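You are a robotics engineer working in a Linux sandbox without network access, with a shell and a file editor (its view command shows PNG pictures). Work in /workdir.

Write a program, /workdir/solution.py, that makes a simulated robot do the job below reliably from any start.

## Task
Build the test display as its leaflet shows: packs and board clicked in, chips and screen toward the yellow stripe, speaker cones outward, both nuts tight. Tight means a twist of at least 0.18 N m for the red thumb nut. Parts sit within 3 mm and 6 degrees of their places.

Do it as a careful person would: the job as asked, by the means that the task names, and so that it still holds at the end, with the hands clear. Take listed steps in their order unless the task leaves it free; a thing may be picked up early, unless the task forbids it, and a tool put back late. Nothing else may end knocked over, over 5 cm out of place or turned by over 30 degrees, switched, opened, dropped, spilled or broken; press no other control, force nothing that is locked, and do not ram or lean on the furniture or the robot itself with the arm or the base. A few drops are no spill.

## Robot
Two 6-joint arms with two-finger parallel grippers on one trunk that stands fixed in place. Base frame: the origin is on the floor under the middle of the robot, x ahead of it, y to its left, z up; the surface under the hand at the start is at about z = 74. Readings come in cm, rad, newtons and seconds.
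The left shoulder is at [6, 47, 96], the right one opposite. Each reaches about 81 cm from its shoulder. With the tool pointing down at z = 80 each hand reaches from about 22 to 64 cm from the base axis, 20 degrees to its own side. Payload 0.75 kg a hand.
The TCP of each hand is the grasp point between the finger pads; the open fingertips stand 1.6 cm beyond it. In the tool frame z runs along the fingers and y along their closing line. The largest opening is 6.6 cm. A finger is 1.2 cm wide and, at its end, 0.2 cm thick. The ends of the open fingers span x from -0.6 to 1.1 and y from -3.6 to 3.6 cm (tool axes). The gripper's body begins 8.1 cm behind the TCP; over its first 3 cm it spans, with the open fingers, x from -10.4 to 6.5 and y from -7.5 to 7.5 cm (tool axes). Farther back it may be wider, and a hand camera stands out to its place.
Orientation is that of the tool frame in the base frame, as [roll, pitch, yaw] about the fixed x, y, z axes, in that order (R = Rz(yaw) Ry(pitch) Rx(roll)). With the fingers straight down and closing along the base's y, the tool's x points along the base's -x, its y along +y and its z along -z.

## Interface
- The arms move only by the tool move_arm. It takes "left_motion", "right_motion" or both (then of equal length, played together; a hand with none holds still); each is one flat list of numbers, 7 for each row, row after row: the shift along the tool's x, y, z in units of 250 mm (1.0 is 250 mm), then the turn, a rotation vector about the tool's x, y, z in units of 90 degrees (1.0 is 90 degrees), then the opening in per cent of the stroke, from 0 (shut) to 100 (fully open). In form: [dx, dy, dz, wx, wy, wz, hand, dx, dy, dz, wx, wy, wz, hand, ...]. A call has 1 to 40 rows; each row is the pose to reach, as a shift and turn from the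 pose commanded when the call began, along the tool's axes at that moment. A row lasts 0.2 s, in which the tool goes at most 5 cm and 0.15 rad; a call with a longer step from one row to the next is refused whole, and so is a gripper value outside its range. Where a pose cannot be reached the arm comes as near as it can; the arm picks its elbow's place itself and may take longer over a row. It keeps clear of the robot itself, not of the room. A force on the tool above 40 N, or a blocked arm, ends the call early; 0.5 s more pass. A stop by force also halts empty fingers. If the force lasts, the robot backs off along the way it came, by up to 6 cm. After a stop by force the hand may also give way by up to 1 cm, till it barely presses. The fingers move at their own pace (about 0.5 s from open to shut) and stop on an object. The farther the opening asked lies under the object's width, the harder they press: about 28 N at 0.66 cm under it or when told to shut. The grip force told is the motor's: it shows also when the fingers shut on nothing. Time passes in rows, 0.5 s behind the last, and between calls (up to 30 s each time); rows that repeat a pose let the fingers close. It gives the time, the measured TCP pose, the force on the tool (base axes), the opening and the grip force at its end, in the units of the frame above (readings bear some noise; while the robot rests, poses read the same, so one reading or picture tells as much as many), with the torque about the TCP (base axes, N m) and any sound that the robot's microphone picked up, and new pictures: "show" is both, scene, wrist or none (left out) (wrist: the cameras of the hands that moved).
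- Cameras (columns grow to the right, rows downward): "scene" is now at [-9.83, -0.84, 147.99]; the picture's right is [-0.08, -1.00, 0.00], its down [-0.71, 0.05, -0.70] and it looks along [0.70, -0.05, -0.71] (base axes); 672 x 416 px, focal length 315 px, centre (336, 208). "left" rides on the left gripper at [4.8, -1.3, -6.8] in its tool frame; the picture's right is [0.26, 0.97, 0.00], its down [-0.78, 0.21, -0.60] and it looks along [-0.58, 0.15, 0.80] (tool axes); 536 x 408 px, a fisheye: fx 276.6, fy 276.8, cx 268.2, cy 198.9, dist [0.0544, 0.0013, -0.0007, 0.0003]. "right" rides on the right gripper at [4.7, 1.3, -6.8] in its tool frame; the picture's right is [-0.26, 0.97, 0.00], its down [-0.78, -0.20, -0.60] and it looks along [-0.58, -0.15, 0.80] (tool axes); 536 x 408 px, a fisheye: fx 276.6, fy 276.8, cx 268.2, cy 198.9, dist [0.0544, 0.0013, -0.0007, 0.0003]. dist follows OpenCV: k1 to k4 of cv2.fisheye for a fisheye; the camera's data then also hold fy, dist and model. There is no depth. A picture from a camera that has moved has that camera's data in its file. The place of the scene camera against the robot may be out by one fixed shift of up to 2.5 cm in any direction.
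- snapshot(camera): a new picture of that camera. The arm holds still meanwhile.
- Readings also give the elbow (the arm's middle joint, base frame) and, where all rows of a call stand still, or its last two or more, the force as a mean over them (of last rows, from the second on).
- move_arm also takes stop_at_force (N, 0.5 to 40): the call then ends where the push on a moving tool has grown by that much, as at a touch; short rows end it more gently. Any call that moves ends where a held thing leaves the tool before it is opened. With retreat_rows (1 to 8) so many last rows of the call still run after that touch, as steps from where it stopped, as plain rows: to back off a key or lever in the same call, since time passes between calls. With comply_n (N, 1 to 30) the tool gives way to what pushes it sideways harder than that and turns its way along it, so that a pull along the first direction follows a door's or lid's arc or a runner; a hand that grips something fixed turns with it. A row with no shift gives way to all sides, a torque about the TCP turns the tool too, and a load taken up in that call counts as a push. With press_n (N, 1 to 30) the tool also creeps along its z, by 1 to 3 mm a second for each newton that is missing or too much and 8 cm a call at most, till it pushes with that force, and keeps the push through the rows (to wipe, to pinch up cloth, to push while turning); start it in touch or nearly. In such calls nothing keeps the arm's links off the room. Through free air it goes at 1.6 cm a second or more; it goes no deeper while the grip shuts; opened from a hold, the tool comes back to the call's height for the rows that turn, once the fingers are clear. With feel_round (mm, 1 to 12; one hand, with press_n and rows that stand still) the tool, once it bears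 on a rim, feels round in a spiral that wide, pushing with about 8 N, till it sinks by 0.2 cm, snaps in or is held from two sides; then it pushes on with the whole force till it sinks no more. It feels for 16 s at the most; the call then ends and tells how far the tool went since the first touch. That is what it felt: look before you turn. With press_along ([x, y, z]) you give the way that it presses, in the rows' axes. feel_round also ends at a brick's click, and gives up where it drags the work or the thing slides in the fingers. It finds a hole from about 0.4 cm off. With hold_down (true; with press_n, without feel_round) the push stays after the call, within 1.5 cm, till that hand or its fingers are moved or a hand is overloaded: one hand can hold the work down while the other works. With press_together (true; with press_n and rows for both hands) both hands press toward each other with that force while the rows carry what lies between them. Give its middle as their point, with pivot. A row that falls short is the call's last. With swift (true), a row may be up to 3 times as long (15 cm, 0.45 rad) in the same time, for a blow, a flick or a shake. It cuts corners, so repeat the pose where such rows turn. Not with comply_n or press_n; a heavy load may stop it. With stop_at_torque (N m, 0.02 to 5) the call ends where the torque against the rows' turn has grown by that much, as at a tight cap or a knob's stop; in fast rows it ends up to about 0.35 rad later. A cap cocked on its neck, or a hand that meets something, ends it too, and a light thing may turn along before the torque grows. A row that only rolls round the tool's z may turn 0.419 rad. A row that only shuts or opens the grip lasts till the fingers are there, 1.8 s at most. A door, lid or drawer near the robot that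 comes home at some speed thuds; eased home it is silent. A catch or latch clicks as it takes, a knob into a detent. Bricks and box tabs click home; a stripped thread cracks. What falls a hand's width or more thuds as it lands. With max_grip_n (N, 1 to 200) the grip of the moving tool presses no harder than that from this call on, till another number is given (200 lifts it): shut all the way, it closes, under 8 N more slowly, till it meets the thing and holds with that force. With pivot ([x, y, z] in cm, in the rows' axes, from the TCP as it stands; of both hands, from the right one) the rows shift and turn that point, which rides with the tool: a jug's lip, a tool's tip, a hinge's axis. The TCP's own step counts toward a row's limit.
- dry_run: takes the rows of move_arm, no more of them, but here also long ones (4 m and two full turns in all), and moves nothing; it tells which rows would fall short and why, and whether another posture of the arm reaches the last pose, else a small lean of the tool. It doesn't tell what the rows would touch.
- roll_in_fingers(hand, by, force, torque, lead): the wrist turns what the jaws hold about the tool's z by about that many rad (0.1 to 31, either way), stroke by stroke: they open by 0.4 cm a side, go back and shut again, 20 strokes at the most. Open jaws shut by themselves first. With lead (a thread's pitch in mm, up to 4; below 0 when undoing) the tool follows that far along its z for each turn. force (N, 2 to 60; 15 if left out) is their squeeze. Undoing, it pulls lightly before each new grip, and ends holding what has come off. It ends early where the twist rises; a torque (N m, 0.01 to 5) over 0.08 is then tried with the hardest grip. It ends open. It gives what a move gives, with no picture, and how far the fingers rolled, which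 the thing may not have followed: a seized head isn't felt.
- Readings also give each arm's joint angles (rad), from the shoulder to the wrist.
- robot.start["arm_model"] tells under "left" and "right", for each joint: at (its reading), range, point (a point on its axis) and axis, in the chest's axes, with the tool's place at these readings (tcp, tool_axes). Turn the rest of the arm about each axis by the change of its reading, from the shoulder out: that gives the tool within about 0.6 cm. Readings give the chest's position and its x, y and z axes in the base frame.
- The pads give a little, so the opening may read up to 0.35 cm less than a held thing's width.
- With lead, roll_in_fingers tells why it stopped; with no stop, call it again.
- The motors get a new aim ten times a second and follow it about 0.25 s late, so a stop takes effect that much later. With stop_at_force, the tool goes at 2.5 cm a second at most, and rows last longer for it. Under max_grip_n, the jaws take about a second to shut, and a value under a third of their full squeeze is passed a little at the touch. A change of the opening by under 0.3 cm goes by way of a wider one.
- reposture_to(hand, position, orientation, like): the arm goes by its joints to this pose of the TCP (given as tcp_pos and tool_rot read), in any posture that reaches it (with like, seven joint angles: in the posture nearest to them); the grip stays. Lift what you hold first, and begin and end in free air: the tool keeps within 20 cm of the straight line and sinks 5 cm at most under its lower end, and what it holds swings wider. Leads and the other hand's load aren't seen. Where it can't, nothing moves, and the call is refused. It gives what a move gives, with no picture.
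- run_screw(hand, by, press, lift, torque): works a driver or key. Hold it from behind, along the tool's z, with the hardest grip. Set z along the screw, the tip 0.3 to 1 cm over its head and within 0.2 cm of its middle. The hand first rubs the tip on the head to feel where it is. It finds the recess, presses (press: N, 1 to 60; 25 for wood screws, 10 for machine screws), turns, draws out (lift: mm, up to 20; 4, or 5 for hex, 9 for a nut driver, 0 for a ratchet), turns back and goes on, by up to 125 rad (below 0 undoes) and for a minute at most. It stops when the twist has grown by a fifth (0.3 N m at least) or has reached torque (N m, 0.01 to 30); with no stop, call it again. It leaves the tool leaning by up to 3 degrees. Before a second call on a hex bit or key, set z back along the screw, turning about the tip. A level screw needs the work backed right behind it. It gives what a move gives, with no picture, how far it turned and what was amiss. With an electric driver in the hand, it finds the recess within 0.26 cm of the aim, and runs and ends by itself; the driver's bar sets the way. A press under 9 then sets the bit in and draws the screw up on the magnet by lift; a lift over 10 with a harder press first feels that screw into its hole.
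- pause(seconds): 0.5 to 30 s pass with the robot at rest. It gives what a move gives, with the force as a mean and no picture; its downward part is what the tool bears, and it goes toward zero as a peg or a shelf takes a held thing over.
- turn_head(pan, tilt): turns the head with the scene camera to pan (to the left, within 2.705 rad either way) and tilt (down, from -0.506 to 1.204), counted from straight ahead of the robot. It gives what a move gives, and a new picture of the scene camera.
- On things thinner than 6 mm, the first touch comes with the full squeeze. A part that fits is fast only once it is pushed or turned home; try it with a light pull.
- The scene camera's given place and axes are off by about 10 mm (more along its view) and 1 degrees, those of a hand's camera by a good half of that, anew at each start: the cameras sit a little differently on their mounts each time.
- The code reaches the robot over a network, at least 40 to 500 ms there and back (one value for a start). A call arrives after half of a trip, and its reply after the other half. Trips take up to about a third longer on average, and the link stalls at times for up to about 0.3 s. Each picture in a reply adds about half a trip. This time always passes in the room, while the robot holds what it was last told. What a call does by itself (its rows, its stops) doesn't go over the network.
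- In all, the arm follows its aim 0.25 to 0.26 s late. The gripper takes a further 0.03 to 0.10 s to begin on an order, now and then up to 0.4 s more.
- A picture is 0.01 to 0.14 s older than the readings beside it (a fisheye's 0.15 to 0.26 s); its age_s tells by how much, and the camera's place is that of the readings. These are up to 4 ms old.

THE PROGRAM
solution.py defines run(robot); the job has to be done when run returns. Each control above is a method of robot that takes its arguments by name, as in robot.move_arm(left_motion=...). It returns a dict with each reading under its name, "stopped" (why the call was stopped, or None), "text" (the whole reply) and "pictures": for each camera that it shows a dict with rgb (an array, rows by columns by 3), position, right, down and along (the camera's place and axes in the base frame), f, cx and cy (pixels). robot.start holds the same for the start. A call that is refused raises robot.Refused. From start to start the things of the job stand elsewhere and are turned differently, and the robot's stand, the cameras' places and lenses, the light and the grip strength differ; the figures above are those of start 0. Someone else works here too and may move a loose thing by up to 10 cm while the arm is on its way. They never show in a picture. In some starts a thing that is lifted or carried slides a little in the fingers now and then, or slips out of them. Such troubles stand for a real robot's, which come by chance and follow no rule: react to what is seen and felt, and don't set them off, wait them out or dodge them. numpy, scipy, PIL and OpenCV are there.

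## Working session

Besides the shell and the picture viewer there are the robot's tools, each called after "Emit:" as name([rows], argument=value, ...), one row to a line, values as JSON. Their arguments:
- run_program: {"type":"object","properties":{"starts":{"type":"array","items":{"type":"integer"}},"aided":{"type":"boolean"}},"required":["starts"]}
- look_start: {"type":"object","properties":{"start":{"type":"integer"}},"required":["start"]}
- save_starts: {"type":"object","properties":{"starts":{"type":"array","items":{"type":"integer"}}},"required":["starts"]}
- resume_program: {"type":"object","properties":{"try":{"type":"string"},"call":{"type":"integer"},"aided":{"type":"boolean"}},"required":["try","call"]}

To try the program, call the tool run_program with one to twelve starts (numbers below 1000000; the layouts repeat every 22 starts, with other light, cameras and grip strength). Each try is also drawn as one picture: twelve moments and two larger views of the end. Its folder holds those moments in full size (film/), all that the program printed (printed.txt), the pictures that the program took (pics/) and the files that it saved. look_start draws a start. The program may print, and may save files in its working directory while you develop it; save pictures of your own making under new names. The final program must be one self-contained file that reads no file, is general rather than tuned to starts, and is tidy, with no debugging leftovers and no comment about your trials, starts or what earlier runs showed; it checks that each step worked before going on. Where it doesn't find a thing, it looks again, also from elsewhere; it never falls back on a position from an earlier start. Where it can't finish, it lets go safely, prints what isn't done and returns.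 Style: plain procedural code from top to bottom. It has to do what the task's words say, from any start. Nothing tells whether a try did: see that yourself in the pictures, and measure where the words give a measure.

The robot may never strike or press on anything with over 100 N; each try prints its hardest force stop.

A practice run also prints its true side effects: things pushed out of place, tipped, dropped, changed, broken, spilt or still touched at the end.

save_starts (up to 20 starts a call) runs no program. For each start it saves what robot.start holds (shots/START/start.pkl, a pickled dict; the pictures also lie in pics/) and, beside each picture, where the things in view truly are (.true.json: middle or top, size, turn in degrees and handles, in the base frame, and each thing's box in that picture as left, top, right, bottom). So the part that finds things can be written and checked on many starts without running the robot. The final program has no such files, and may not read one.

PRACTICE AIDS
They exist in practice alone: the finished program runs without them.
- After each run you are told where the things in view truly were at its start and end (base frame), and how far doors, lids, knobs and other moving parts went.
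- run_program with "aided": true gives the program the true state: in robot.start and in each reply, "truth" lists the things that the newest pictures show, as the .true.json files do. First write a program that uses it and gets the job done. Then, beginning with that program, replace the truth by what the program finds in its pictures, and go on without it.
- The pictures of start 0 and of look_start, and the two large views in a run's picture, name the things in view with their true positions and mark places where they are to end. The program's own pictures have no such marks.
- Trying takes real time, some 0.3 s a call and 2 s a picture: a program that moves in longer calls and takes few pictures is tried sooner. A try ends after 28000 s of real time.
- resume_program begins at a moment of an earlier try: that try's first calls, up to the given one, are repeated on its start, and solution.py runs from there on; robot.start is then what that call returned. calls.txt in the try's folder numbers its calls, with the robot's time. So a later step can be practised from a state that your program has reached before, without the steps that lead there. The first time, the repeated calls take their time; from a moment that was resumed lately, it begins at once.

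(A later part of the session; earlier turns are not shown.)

View /workdir/v/m.png

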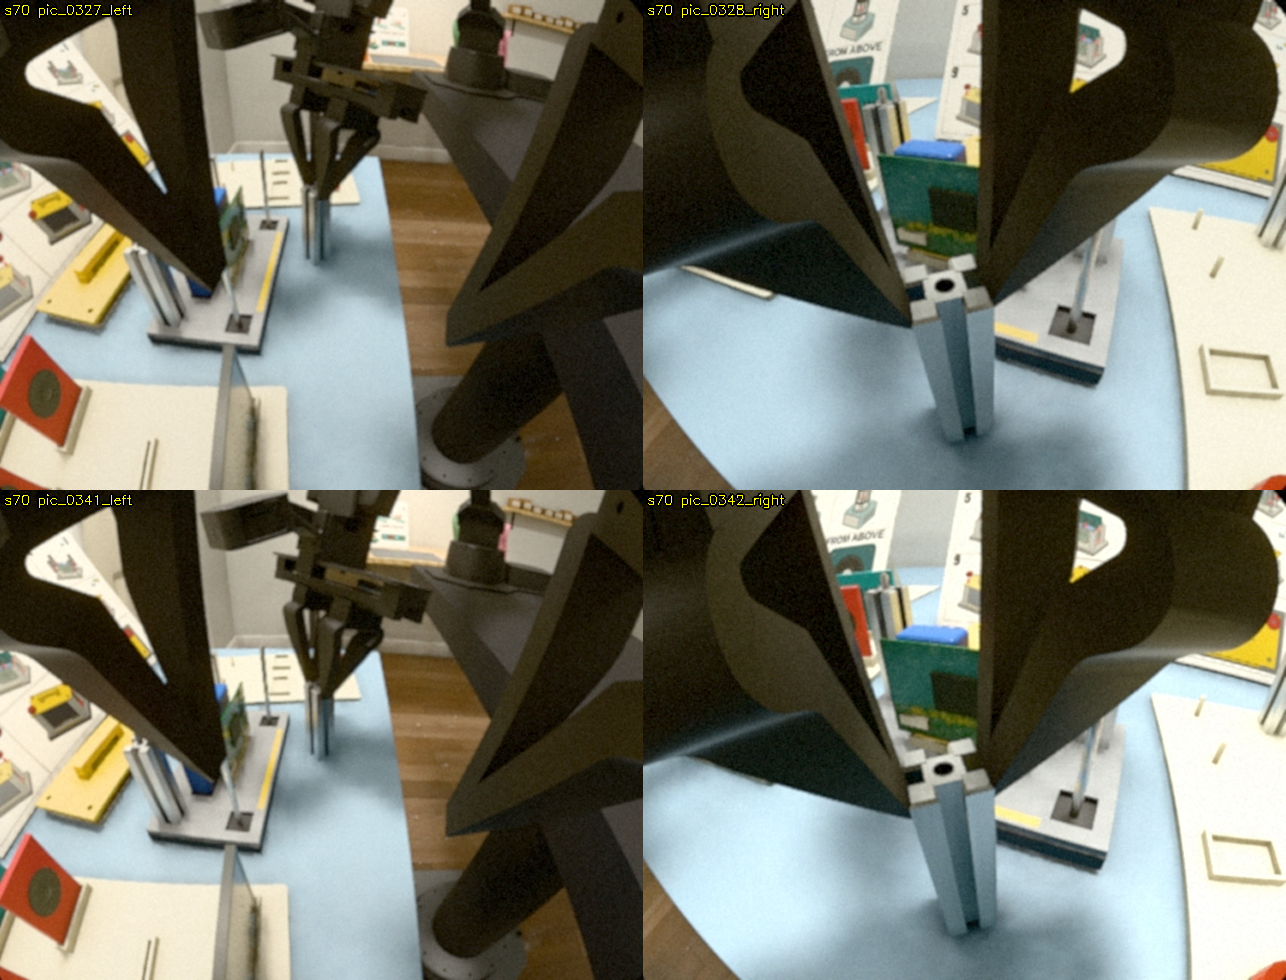

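```bash
cd /workdir; python3 - <<'E'
import re
def blocks(run):
    t=open(f'runs/{run}/log.txt').read()
    return {int(b.split()[0]):b for b in re.split(r'(?m)^#',t) if b.strip() and b.split()[0].isdigit()}
for run,ns in (('020_start70',(328,329,330,331,332)),('020_start54',range(434,441))):
    B=blocks(run)
    for n in ns:
        print(run,n,B[n].splitlines()[0][:50],[l[6:] for l in B[n].splitlines() if l.startswith(('right_tcp','right_ft','right_torque','right_gripper_w','right_elbow','heard'))])
E
```

```text
020_start70 328 328 snapshot {'camera': 'right'} rows=[] []
020_start70 329 329 move_arm {} rows=[3] ['tcp_pos: [36.72, 2.26, 83.46]', 'ft_force: [-2.0, -6.2, 9.8]', 'torque: [0.4, -0.18, 0.03]', 'gripper_width: 1.91', 'elbow: [18.61, -25.3, 113.5]']
020_start70 330 330 move_arm {} rows=[3] ['tcp_pos: [36.87, 2.44, 83.42]', 'ft_force: [1.1, 1.5, 20.1]', 'torque: [-0.46, 0.25, -0.06]', 'gripper_width: 1.91', 'elbow: [18.59, -25.31, 113.39]']
020_start70 331 331 move_arm {} rows=[7] ['tcp_pos: [37.07, 2.7, 83.34]', 'ft_force: [4.3, 5.7, 28.8]', 'torque: [-0.44, 0.04, 0.0]', 'gripper_width: 1.91', 'elbow: [18.68, -25.28, 113.4]']
020_start70 332 332 move_arm {} rows=[18] ['tcp_pos: [37.04, 2.66, 83.23]', 'ft_force: [2.3, 3.2, 28.6]', 'torque: [-0.33, -0.02, 0.01]', 'gripper_width: 1.91', 'elbow: [18.68, -25.28, 113.4]']
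020_start54 434 434 move_arm {} rows=[5] ['tcp_pos: [58.89, -7.79, 79.69]', 'ft_force: [-2.3, -1.4, 3.5]', 'torque: [-0.05, 0.08, 0.05]', 'gripper_width: 2.0', 'elbow: [31.09, -32.5, 105.79]']
020_start54 435 435 move_arm {} rows=[4] ['tcp_pos: [59.66, -7.3, 79.05]', 'ft_force: [-11.8, -8.4, 12.3]', 'torque: [-0.16, 0.05, 0.07]', 'gripper_width: 1.96', 'elbow: [31.41, -32.3, 104.58]']
020_start54 436 436 move_arm {} rows=[3] ['tcp_pos: [59.62, -7.25, 79.04]', 'ft_force: [12.9, 7.2, 14.4]', 'torque: [0.03, -0.03, 0.09]', 'gripper_width: 2.04', 'elbow: [31.31, -32.29, 105.0]']
020_start54 437 437 move_arm {} rows=[3] ['tcp_pos: [59.52, -7.32, 79.05]', 'ft_force: [16.4, 9.8, 21.5]', 'torque: [-0.15, -0.24, 0.12]', 'gripper_width: 2.04', 'elbow: [31.21, -32.3, 105.08]']
020_start54 438 438 move_arm {} rows=[3] ['tcp_pos: [59.45, -7.36, 79.07]', 'ft_force: [-5.3, -2.3, 29.7]', 'torque: [0.09, -0.58, 0.01]', 'gripper_width: 2.08', 'elbow: [31.21, -32.3, 105.08]']
020_start54 439 439 move_arm {} rows=[3] ['tcp_pos: [59.54, -7.32, 79.06]', 'ft_force: [12.3, 7.7, 1.4]', 'torque: [-0.17, 0.08, 0.09]', 'gripper_width: 1.98', 'elbow: [31.31, -32.31, 105.09]']
020_start54 440 440 move_arm {} rows=[3] ['tcp_pos: [59.49, -7.29, 79.09]', 'ft_force: [-5.0, -3.1, 0.4]', 'torque: [0.0, 0.09, 0.07]', 'gripper_width: 2.18', 'elbow: [31.31, -32.31, 105.09]']
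```

```bash
cd /workdir; ls runs/020_start70/fits | grep -E "^0(319|32|34|39)" | tr '\n' ' '; awk '$1>=316 && $1<=331' runs/020_start70/trace.txt | cut -c1-150;  python3 fv.py 020_start70 3 3 420 328_post 342_post 393_post
```

```text
0328_0110_base.pkl 0328_0111_base.pkl 0328_0112_post.pkl 0342_0114_base.pkl 0342_0115_base.pkl 0342_0116_post.pkl 0349_0117_base.pkl 0393_0133_base.pkl 0393_0134_base.pkl 0393_0135_post.pkl 0399_0136_base.pkl 0399_0137_post.pkl 317 703s measure post right 0.61 157 [-3.10 -0.45 0.01 -0.27 1.48 -0.07] 
318 705s settle 0 [0.25 -0.64 -1.57] [-0.20 0.13 0.38]
319 707s settle 0 [-0.44 -0.31 -1.23] [-0.13 -0.09 0.31]
320 709s gripped 1.91 [0.88 0.45 0.54 -0.07 -0.05 -0.23]
321 711s lifted 1.95
324 722s settle 0 [-3.16 -1.31 -3.98] [-0.38 0.32 0.06]
325 724s settle 1 [-3.24 -2.14 -3.75] [-0.42 0.68 0.07]
326 725s settle 2 [-2.53 -1.33 -3.67] [-0.26 0.60 0.08]
328 725s measure base left 0.66 821 [0.40 0.71 -0.19 0.06 -0.01 0.25] 
328 725s measure base right 0.66 567 [-0.42 0.14 0.39 -0.10 0.14 -0.03] 
328 725s measure post left 0.52 84 [0.58 0.64 -0.27 0.07 -0.00 0.02] 
328 725s hover 0 [3.64 -0.84 3.03] grip [-0.70 0.02 0.44 -0.02 -0.06 -0.00]
328 725s settle 0 [-3.33 -1.70 -3.03] [-0.34 0.66 0.14]
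329 728s settle 1 [-2.40 -1.09 -3.25] [-0.09 0.41 0.31]
331 731s set down [10.4 1.58 17.0] [1.94 -1.16 0.17]
3 tiles
```

```bash
cd /workdir; cat src/d_vision.py; cat dev/redo.py
```

```text
# ----------------------------------------------------------------------------------------------
# Pictures, and fitting the shapes' edges to them
# ----------------------------------------------------------------------------------------------
OPPONENT = np.float32([[0.5, 1.0, 0.5], [0.9, -1.0, 0.5], [0.2, 0.0, -1.0]])  # brightness, red, yellow
OPPONENT[:, 1:] *= 1.5
WHITENESS = 1.6


def make_view(picture):
    T = pose(picture["position"], np.column_stack([picture["right"], picture["down"], picture["along"]]))
    U, _, V = np.linalg.svd(T[:3, :3])
    T[:3, :3] = U @ V
    rgb = np.asarray(picture["rgb"], np.float32)
    return Record(T=T, rgb=rgb, light=cv2.GaussianBlur((rgb / 255) ** 2.2, (0, 0), 0.6), slopes={},
                  focal=np.array([picture["f"], picture.get("fy", picture["f"])]),
                  centre=np.array([picture["cx"], picture["cy"]]) - 0.5, dist=picture.get("dist"),
                  hands=[], table=thing("table", TABLE, np.eye(4)))


def bend(view, angle):
    a2, k = angle * angle, view.dist
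    return angle * (1 + a2 * (k[0] + a2 * (k[1] + a2 * (k[2] + a2 * k[3]))))


def project(view, points):
    local = (np.asarray(points, float) - view.T[:3, 3]) @ view.T[:3, :3]
    if view.dist is None:
        return local[..., :2] / np.maximum(local[..., 2:], 1e-3) * view.focal + view.centre
    r = np.maximum(np.linalg.norm(local[..., :2], axis=-1, keepdims=True), 1e-9)
    return local[..., :2] / r * bend(view, np.minimum(np.arctan2(r, local[..., 2:]), 1.7)) * view.focal + view.centre


def rays_of(view, pixels):
    xy = (np.asarray(pixels, float) - view.centre) / view.focal
    r = np.maximum(np.linalg.norm(xy, axis=-1, keepdims=True), 1e-9)
    angle = np.arctan(r) if view.dist is None else r
    if view.dist is not None:
        for _ in range(6):
            angle = angle * r / bend(view, angle)
    return np.concatenate([xy / r * np.sin(angle), np.cos(angle)], -1) @ view.T[:3, :3].T


def on_level(view, pixels, z):
    rays = rays_of(view, pixels)
    return view.T[:3, 3] + rays * (z - view.T[2, 3]) / np.minimum(rays[..., 2:], -1e-3)


def in_picture(view, pixels, margin=4):
    height, width = view.rgb.shape[:2]
    inside = (pixels.min(-1) > margin) & (pixels[..., 0] < width - margin) & (pixels[..., 1] < height - margin)
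    return inside & (np.linalg.norm(pixels - view.centre, axis=-1) < (1e4 if view.dist is None else 315))


def pixel_values(image, pixels):
    flat = pixels.reshape(-1, 2).astype(np.float32)
    flat = np.vstack([flat, np.zeros((-len(flat) % 512, 2), np.float32)]).reshape(-1, 512, 2)
    values = cv2.remap(image, flat, None, cv2.INTER_LINEAR, borderMode=cv2.BORDER_REPLICATE)
    return values.reshape(flat.shape[0] * 512, -1)[:pixels.size // 2].reshape(*pixels.shape[:-1], -1)


def pixel_shifts(view, points):
    """How each point's pixel moves as the point moves: N x 2 x 3."""
    here = project(view, points)
    return here, np.stack([(project(view, points + e * 1e-3) - here) * 1e3 for e in np.eye(3)], -1)


def lit(colour, normal, rays):
    """The colour that a face shows; the screen mirrors the pale room where it is seen at a slant."""
    plain = colour * (0.66 + 0.34 * np.maximum(normal[:, 2:], 0) + 0.12 * np.minimum(normal[:, 2:], 0))
    glossy = (colour == GLASS).all(1) | (colour == NAVY).all(1)
    glare = (glossy * (1 - np.abs((normal * rays).sum(1))) ** 5)[:, None]
    return (plain ** 2.2 + glare * 200 ** 2.2) ** 0.4545


def edge_marks(view, wanted, others, spacing=4.0):
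    """Points on the visible edges of the wanted things, with the step in colour expected across each."""
    eye, parts = view.T[:3, 3], []
    for index, item in enumerate(wanted):
        edges = item.shape.edges
        sight = apply(inv(item.T), eye) - edges[:, :3]
        first, second = (sight * edges[:, 6:9]).sum(1) > 0, (sight * edges[:, 9:]).sum(1) > 0
        edges = edges[(first != second) | (first & ((edges[:, 6:9] * edges[:, 9:]).sum(1) < 0.8))]
        ends = project(view, apply(item.T, edges[:, :6].reshape(-1, 2, 3)))
        length = np.minimum(np.linalg.norm(ends[:, 1] - ends[:, 0], axis=1), 600) / spacing
        count = np.floor(length + (np.arange(len(edges)) * 0.618) % 1).astype(int)
        which = np.repeat(np.arange(len(edges)), count)
        share = (np.arange(len(which)) - np.repeat(np.cumsum(count) - count, count) + 0.5) / count[which]
        along = edges[which, 3:6] - edges[which, :3]
        local = edges[which, :3] + along * share[:, None]
        parts.append((np.full(len(which), index), local, apply(item.T, local), unit(along) @ item.T[:3, :3].T))
    owner, local, points, along = (np.concatenate(p) for p in zip(*parts))
    pixels, shifts = pixel_shifts(view, points)
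    keep = in_picture(view, pixels)
    owner, local, points, along, pixels, shifts = (a[keep] for a in (owner, local, points, along, pixels, shifts))
    across = unit(np.einsum("nij,nj->ni", shifts, along))[:, ::-1] * [1, -1]
    sides = np.array([-0.5, 0.5, -1.8, 1.8])[:, None, None]
    rays = rays_of(view, pixels + sides * across).reshape(-1, 3)
    distance, hit, colour, normal = cast(eye, rays, wanted + others)
    shade = (lit(colour, normal, rays) @ OPPONENT).reshape(4, -1, 3)
    level = shade[..., 0].mean(0) / WHITENESS + 30
    distance, hit, normal = distance.reshape(4, -1), hit.reshape(4, -1), normal.reshape(4, -1, 3)
    behind = distance - np.linalg.norm(points - eye, axis=1)
    seen = ((hit[:2] == owner) & (np.abs(behind[:2]) < 0.3)).any(0) & (behind[:2].min(0) > -0.4)
    seen &= ~((hit[2:] != owner) & (behind[2:] < -0.6)).any(0)
    step = (shade[1] + shade[3] - shade[0] - shade[2]) / 2 / level[:, None]
    size = np.linalg.norm(step, axis=1)
    crease = ((normal[0] * normal[1]).sum(1) < 0.8) | (np.abs(behind[0] - behind[1]) > 1.0)
    sure = (np.linalg.norm(shade[1] - shade[0], axis=1) > 0.2 * level) & (size > 0.2)
    keep = seen & (sure | crease)
    weight = np.where(sure, np.clip(size * 1.6, 0.5, 1.0), 0.35)
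    return Record(owner=owner[keep], local=local[keep], across=across[keep], step=unit(step[keep]), sure=sure[keep],
                  weight=weight[keep])


def strength(slope, step, sure):
    """How well a slope in colour (last axis) tells of the expected edge, from 0 to 1."""
    size = np.sqrt((slope * slope).sum(-1)) + 1e-6
    agreed = np.maximum((slope * step).sum(-1), 0)
    value = np.where(sure, agreed * agreed / size, size)
    return value, value * value / (value * value + 0.05 ** 2)


def slope_image(view, blur):
    if blur not in view.slopes:
        image = cv2.GaussianBlur(view.rgb @ OPPONENT, (0, 0), blur)
        level = (image[..., :1] / WHITENESS + 25) / (blur / 1.3)
        view.slopes[blur] = np.concatenate([np.gradient(image, axis=1) / level, np.gradient(image, axis=0) / level],
                                           2).reshape(-1, 6)
    return view.slopes[blur]


def freedom(slide, twist, axes=None):
    """How far a pose may be off: one column for each way, shifts in cm and turns in degrees about the axes."""
    axes = np.eye(3) if axes is None else axes[:3, :3]
    columns = np.kron(np.eye(2), axes) * np.r_[np.broadcast_to(slide, 3), np.broadcast_to(twist, 3) * DEG]
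    return columns[:, np.abs(columns).sum(0) > 0]


def mark_points(wanted, marks):
    frames = np.array([item.T for item in wanted])[marks.owner]
    return np.einsum("nij,nj->ni", frames[:, :3, :3], marks.local) + frames[:, :3, 3]


def some_marks(marks, count):
    return np.unique(np.linspace(0, len(marks.owner) - 1, count).astype(int))


def edge_score(view, pixels, marks, pick, blur):
    """How well the picked marks lie on edges, for each of many sets of their pixels."""
    height, width = view.rgb.shape[:2]
    spots = np.rint(pixels).astype(int)
    slopes = slope_image(view, blur)[np.clip(spots[..., 1], 0, height - 1) * width + np.clip(spots[..., 0], 0, width - 1)]
    across = marks.across[pick].astype(np.float32)
    slope = slopes[..., :3] * across[:, :1] + slopes[..., 3:] * across[:, 1:]
    return strength(slope * 0.6, marks.step[pick].astype(np.float32), marks.sure[pick])[1] @ marks.weight[pick] / marks.weight[pick].sum()


def sweep(view, wanted, others, shifts, blur):
    """How well the things would fit the picture at each of the shifts."""
    marks = edge_marks(view, wanted, others)
    if len(marks.owner) < 8:
        return np.zeros(len(shifts))
    pick = some_marks(marks, 140)
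    return edge_score(view, project(view, mark_points(wanted, marks)[pick] + shifts[:, None]), marks, pick, blur)


def hunt(view, pixels, motion, marks, count):
    """Searches the likely values for the few that lay the marks on edges."""
    pick = some_marks(marks, 260)
    pixels, motion, weight = pixels[pick], motion[pick], marks.weight[pick] / marks.weight[pick].sum()
    rows = np.einsum("ni,nik->nk", marks.across[pick], motion)
    power, ways = np.linalg.eigh(rows.T @ (rows * weight[:, None]))
    power = np.sqrt(np.maximum(power, 1e-9))
    dice = np.random.default_rng(0)

    def rate(values, blur):
        spots = pixels + (values @ motion.reshape(-1, len(power)).T).reshape(len(values), -1, 2)
        return edge_score(view, spots, marks, pick, blur) - 0.006 * (values * values).sum(1)

    tries = int(np.clip(np.prod(np.maximum(power / 1.2, 1)) * 3, 100, 2500))
    values = np.vstack([np.zeros(len(power)), (dice.normal(size=(tries, len(power))) * 1.2 * (power > 1.2)) @ ways.T])
    for blur, keep, reach in ((3.0, 6 * count, 3.0), (3.0, 4 * count, 2.0), (2.0, 3 * count, 1.5), (2.0, count, 0.0)):
        order = np.argsort(-np.concatenate([rate(v, blur) for v in np.array_split(values, len(values) // 300 + 1)]))
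        places, best = values[order] @ ways * power, []
        free = np.ones(len(order), bool)
        while len(best) < keep and free.any():
            best.append(np.argmax(free))
            free &= np.linalg.norm(places - places[best[-1]], axis=1) > 3.0
        values = values[order[best]]
        if reach:
            jitter = dice.normal(size=(20, len(values), len(power))) * np.minimum(0.6 * reach / power, 0.5) @ ways.T
            values = np.vstack([values, (values + jitter).reshape(-1, len(power))])
    return values


def snap(view, pixels, motion, marks, values, reaches):
    """Moves the values till the marks lie on the nearest fitting edges; also gives each mark's quality."""
    offsets = np.arange(-7, 7.1, 0.5)
    along = marks.across[:, ::-1] * [1, -1]
    line = pixels[:, None] + offsets[:, None] * marks.across[:, None]
    light = sum(pixel_values(view.light, line + k * along[:, None]) for k in (-1.2, 0, 1.2)) / 3
    profile = 255 * light ** 0.4545 @ OPPONENT
    slope = profile[:, 2:] - profile[:, :-2]
    level = (profile[:, 2:, 0] + profile[:, :-2, 0]) / 2 / WHITENESS + 25
    value, _ = strength(255 * (light[:, 2:] - light[:, :-2]) @ OPPONENT, marks.step[:, None], marks.sure[:, None])
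    _, score = strength(slope / level[..., None], marks.step[:, None], marks.sure[:, None])
    before, here, after = value[:, :-2], value[:, 1:-1], value[:, 2:]
    score = score[:, 1:-1] * ((here >= before) & (here > after))
    spots = offsets[2:-2] + 0.25 * np.clip((after - before) / np.maximum(2 * here - before - after, 1e-6), -1, 1)
    rows, change = np.einsum("ni,nik->nk", marks.across, motion), np.zeros(len(values))
    for reach in reaches:
        pull = score * np.exp(-0.5 * ((spots - (rows @ change)[:, None]) / reach) ** 2)
        best = pull.argmax(1)[:, None]
        weight = np.take_along_axis(pull, best, 1)[:, 0] * marks.weight / max(reach, 1.0) ** 2
        information = rows.T @ (rows * weight[:, None]) + np.eye(len(values))
        change = np.linalg.solve(information, rows.T @ (weight * np.take_along_axis(spots, best, 1)[:, 0]) - values)
    quality = (score * np.exp(-0.5 * (spots - (rows @ change)[:, None]) ** 2)).max(1)
    return values + change, quality, information


def fit(view, wanted, others, ways, pivot, riders=(), search=4):
    """Moves the wanted things and their riders together, turning about the pivot, till their edges lie on the picture's."""
    starts = [(item, item.T) for item in [*wanted, *riders]]

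    def displace(values):
        step = ways @ values
        for item, T in starts:
            item.T = pose(pivot + step[:3], rot(step[3:])) @ pose(-pivot) @ T

    def motion():
        points = mark_points(wanted, marks)
        pixels, shifts = pixel_shifts(view, points)
        return pixels, np.concatenate([shifts, np.cross((points - pivot)[:, None], shifts)], 2) @ ways

    values = np.zeros(ways.shape[1])
    nothing = Record(score=0.0, count=0.0, values=values, spread=np.eye(len(values)))
    marks, rated = edge_marks(view, wanted, others), []
    if len(marks.owner) < 8:
        return nothing
    for values in hunt(view, *motion(), marks, search):
        for reaches in ((3, 3, 2, 2), (2, 1.5, 1, 1)):
            displace(values)
            values, quality, _ = snap(view, *motion(), marks, values, reaches)
        rated.append((np.average(quality, weights=marks.weight) - 0.004 * values @ values, values))
    values = max(rated, key=lambda r: r[0])[1]
    for reaches in ((2.5, 2, 1.5, 1), (1.2, 1, 0.8, 0.8)):
        displace(values)
        marks = edge_marks(view, wanted, others, 3.0)
        if len(marks.owner) < 8:
            return nothing
        values, quality, information = snap(view, *motion(), marks, values, reaches)
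    displace(values)
    return Record(score=float(np.average(quality, weights=marks.weight)), count=float(marks.weight.sum()), values=values,
                  spread=np.linalg.inv(information), marks=marks, quality=quality)
exec(open('/workdir/dev/lib.py').read())
import sys,re
def show(*a): pass
LOG=[]
def trace(*a): LOG.append(a)
def job_at(run,call):
    job,_=pickle.load(open(f'/workdir/runs/{run}/fits/job_{call:04d}.pkl','rb'))
    for t in job.things: t.shape=SHAPES[t.name]
    return job
def view_at(job,run,call):
    f=glob.glob(f'/workdir/runs/{run}/fits/pic_{call:04d}_*')[0]; v=make_view(pickle.load(open(f,'rb')))
    v.arm=job.arms[f.split('_')[-1][:-4]]; place_view(job,v); return v
def lines(run): return open(f'/workdir/runs/{run}/trace.txt').read().splitlines()
```

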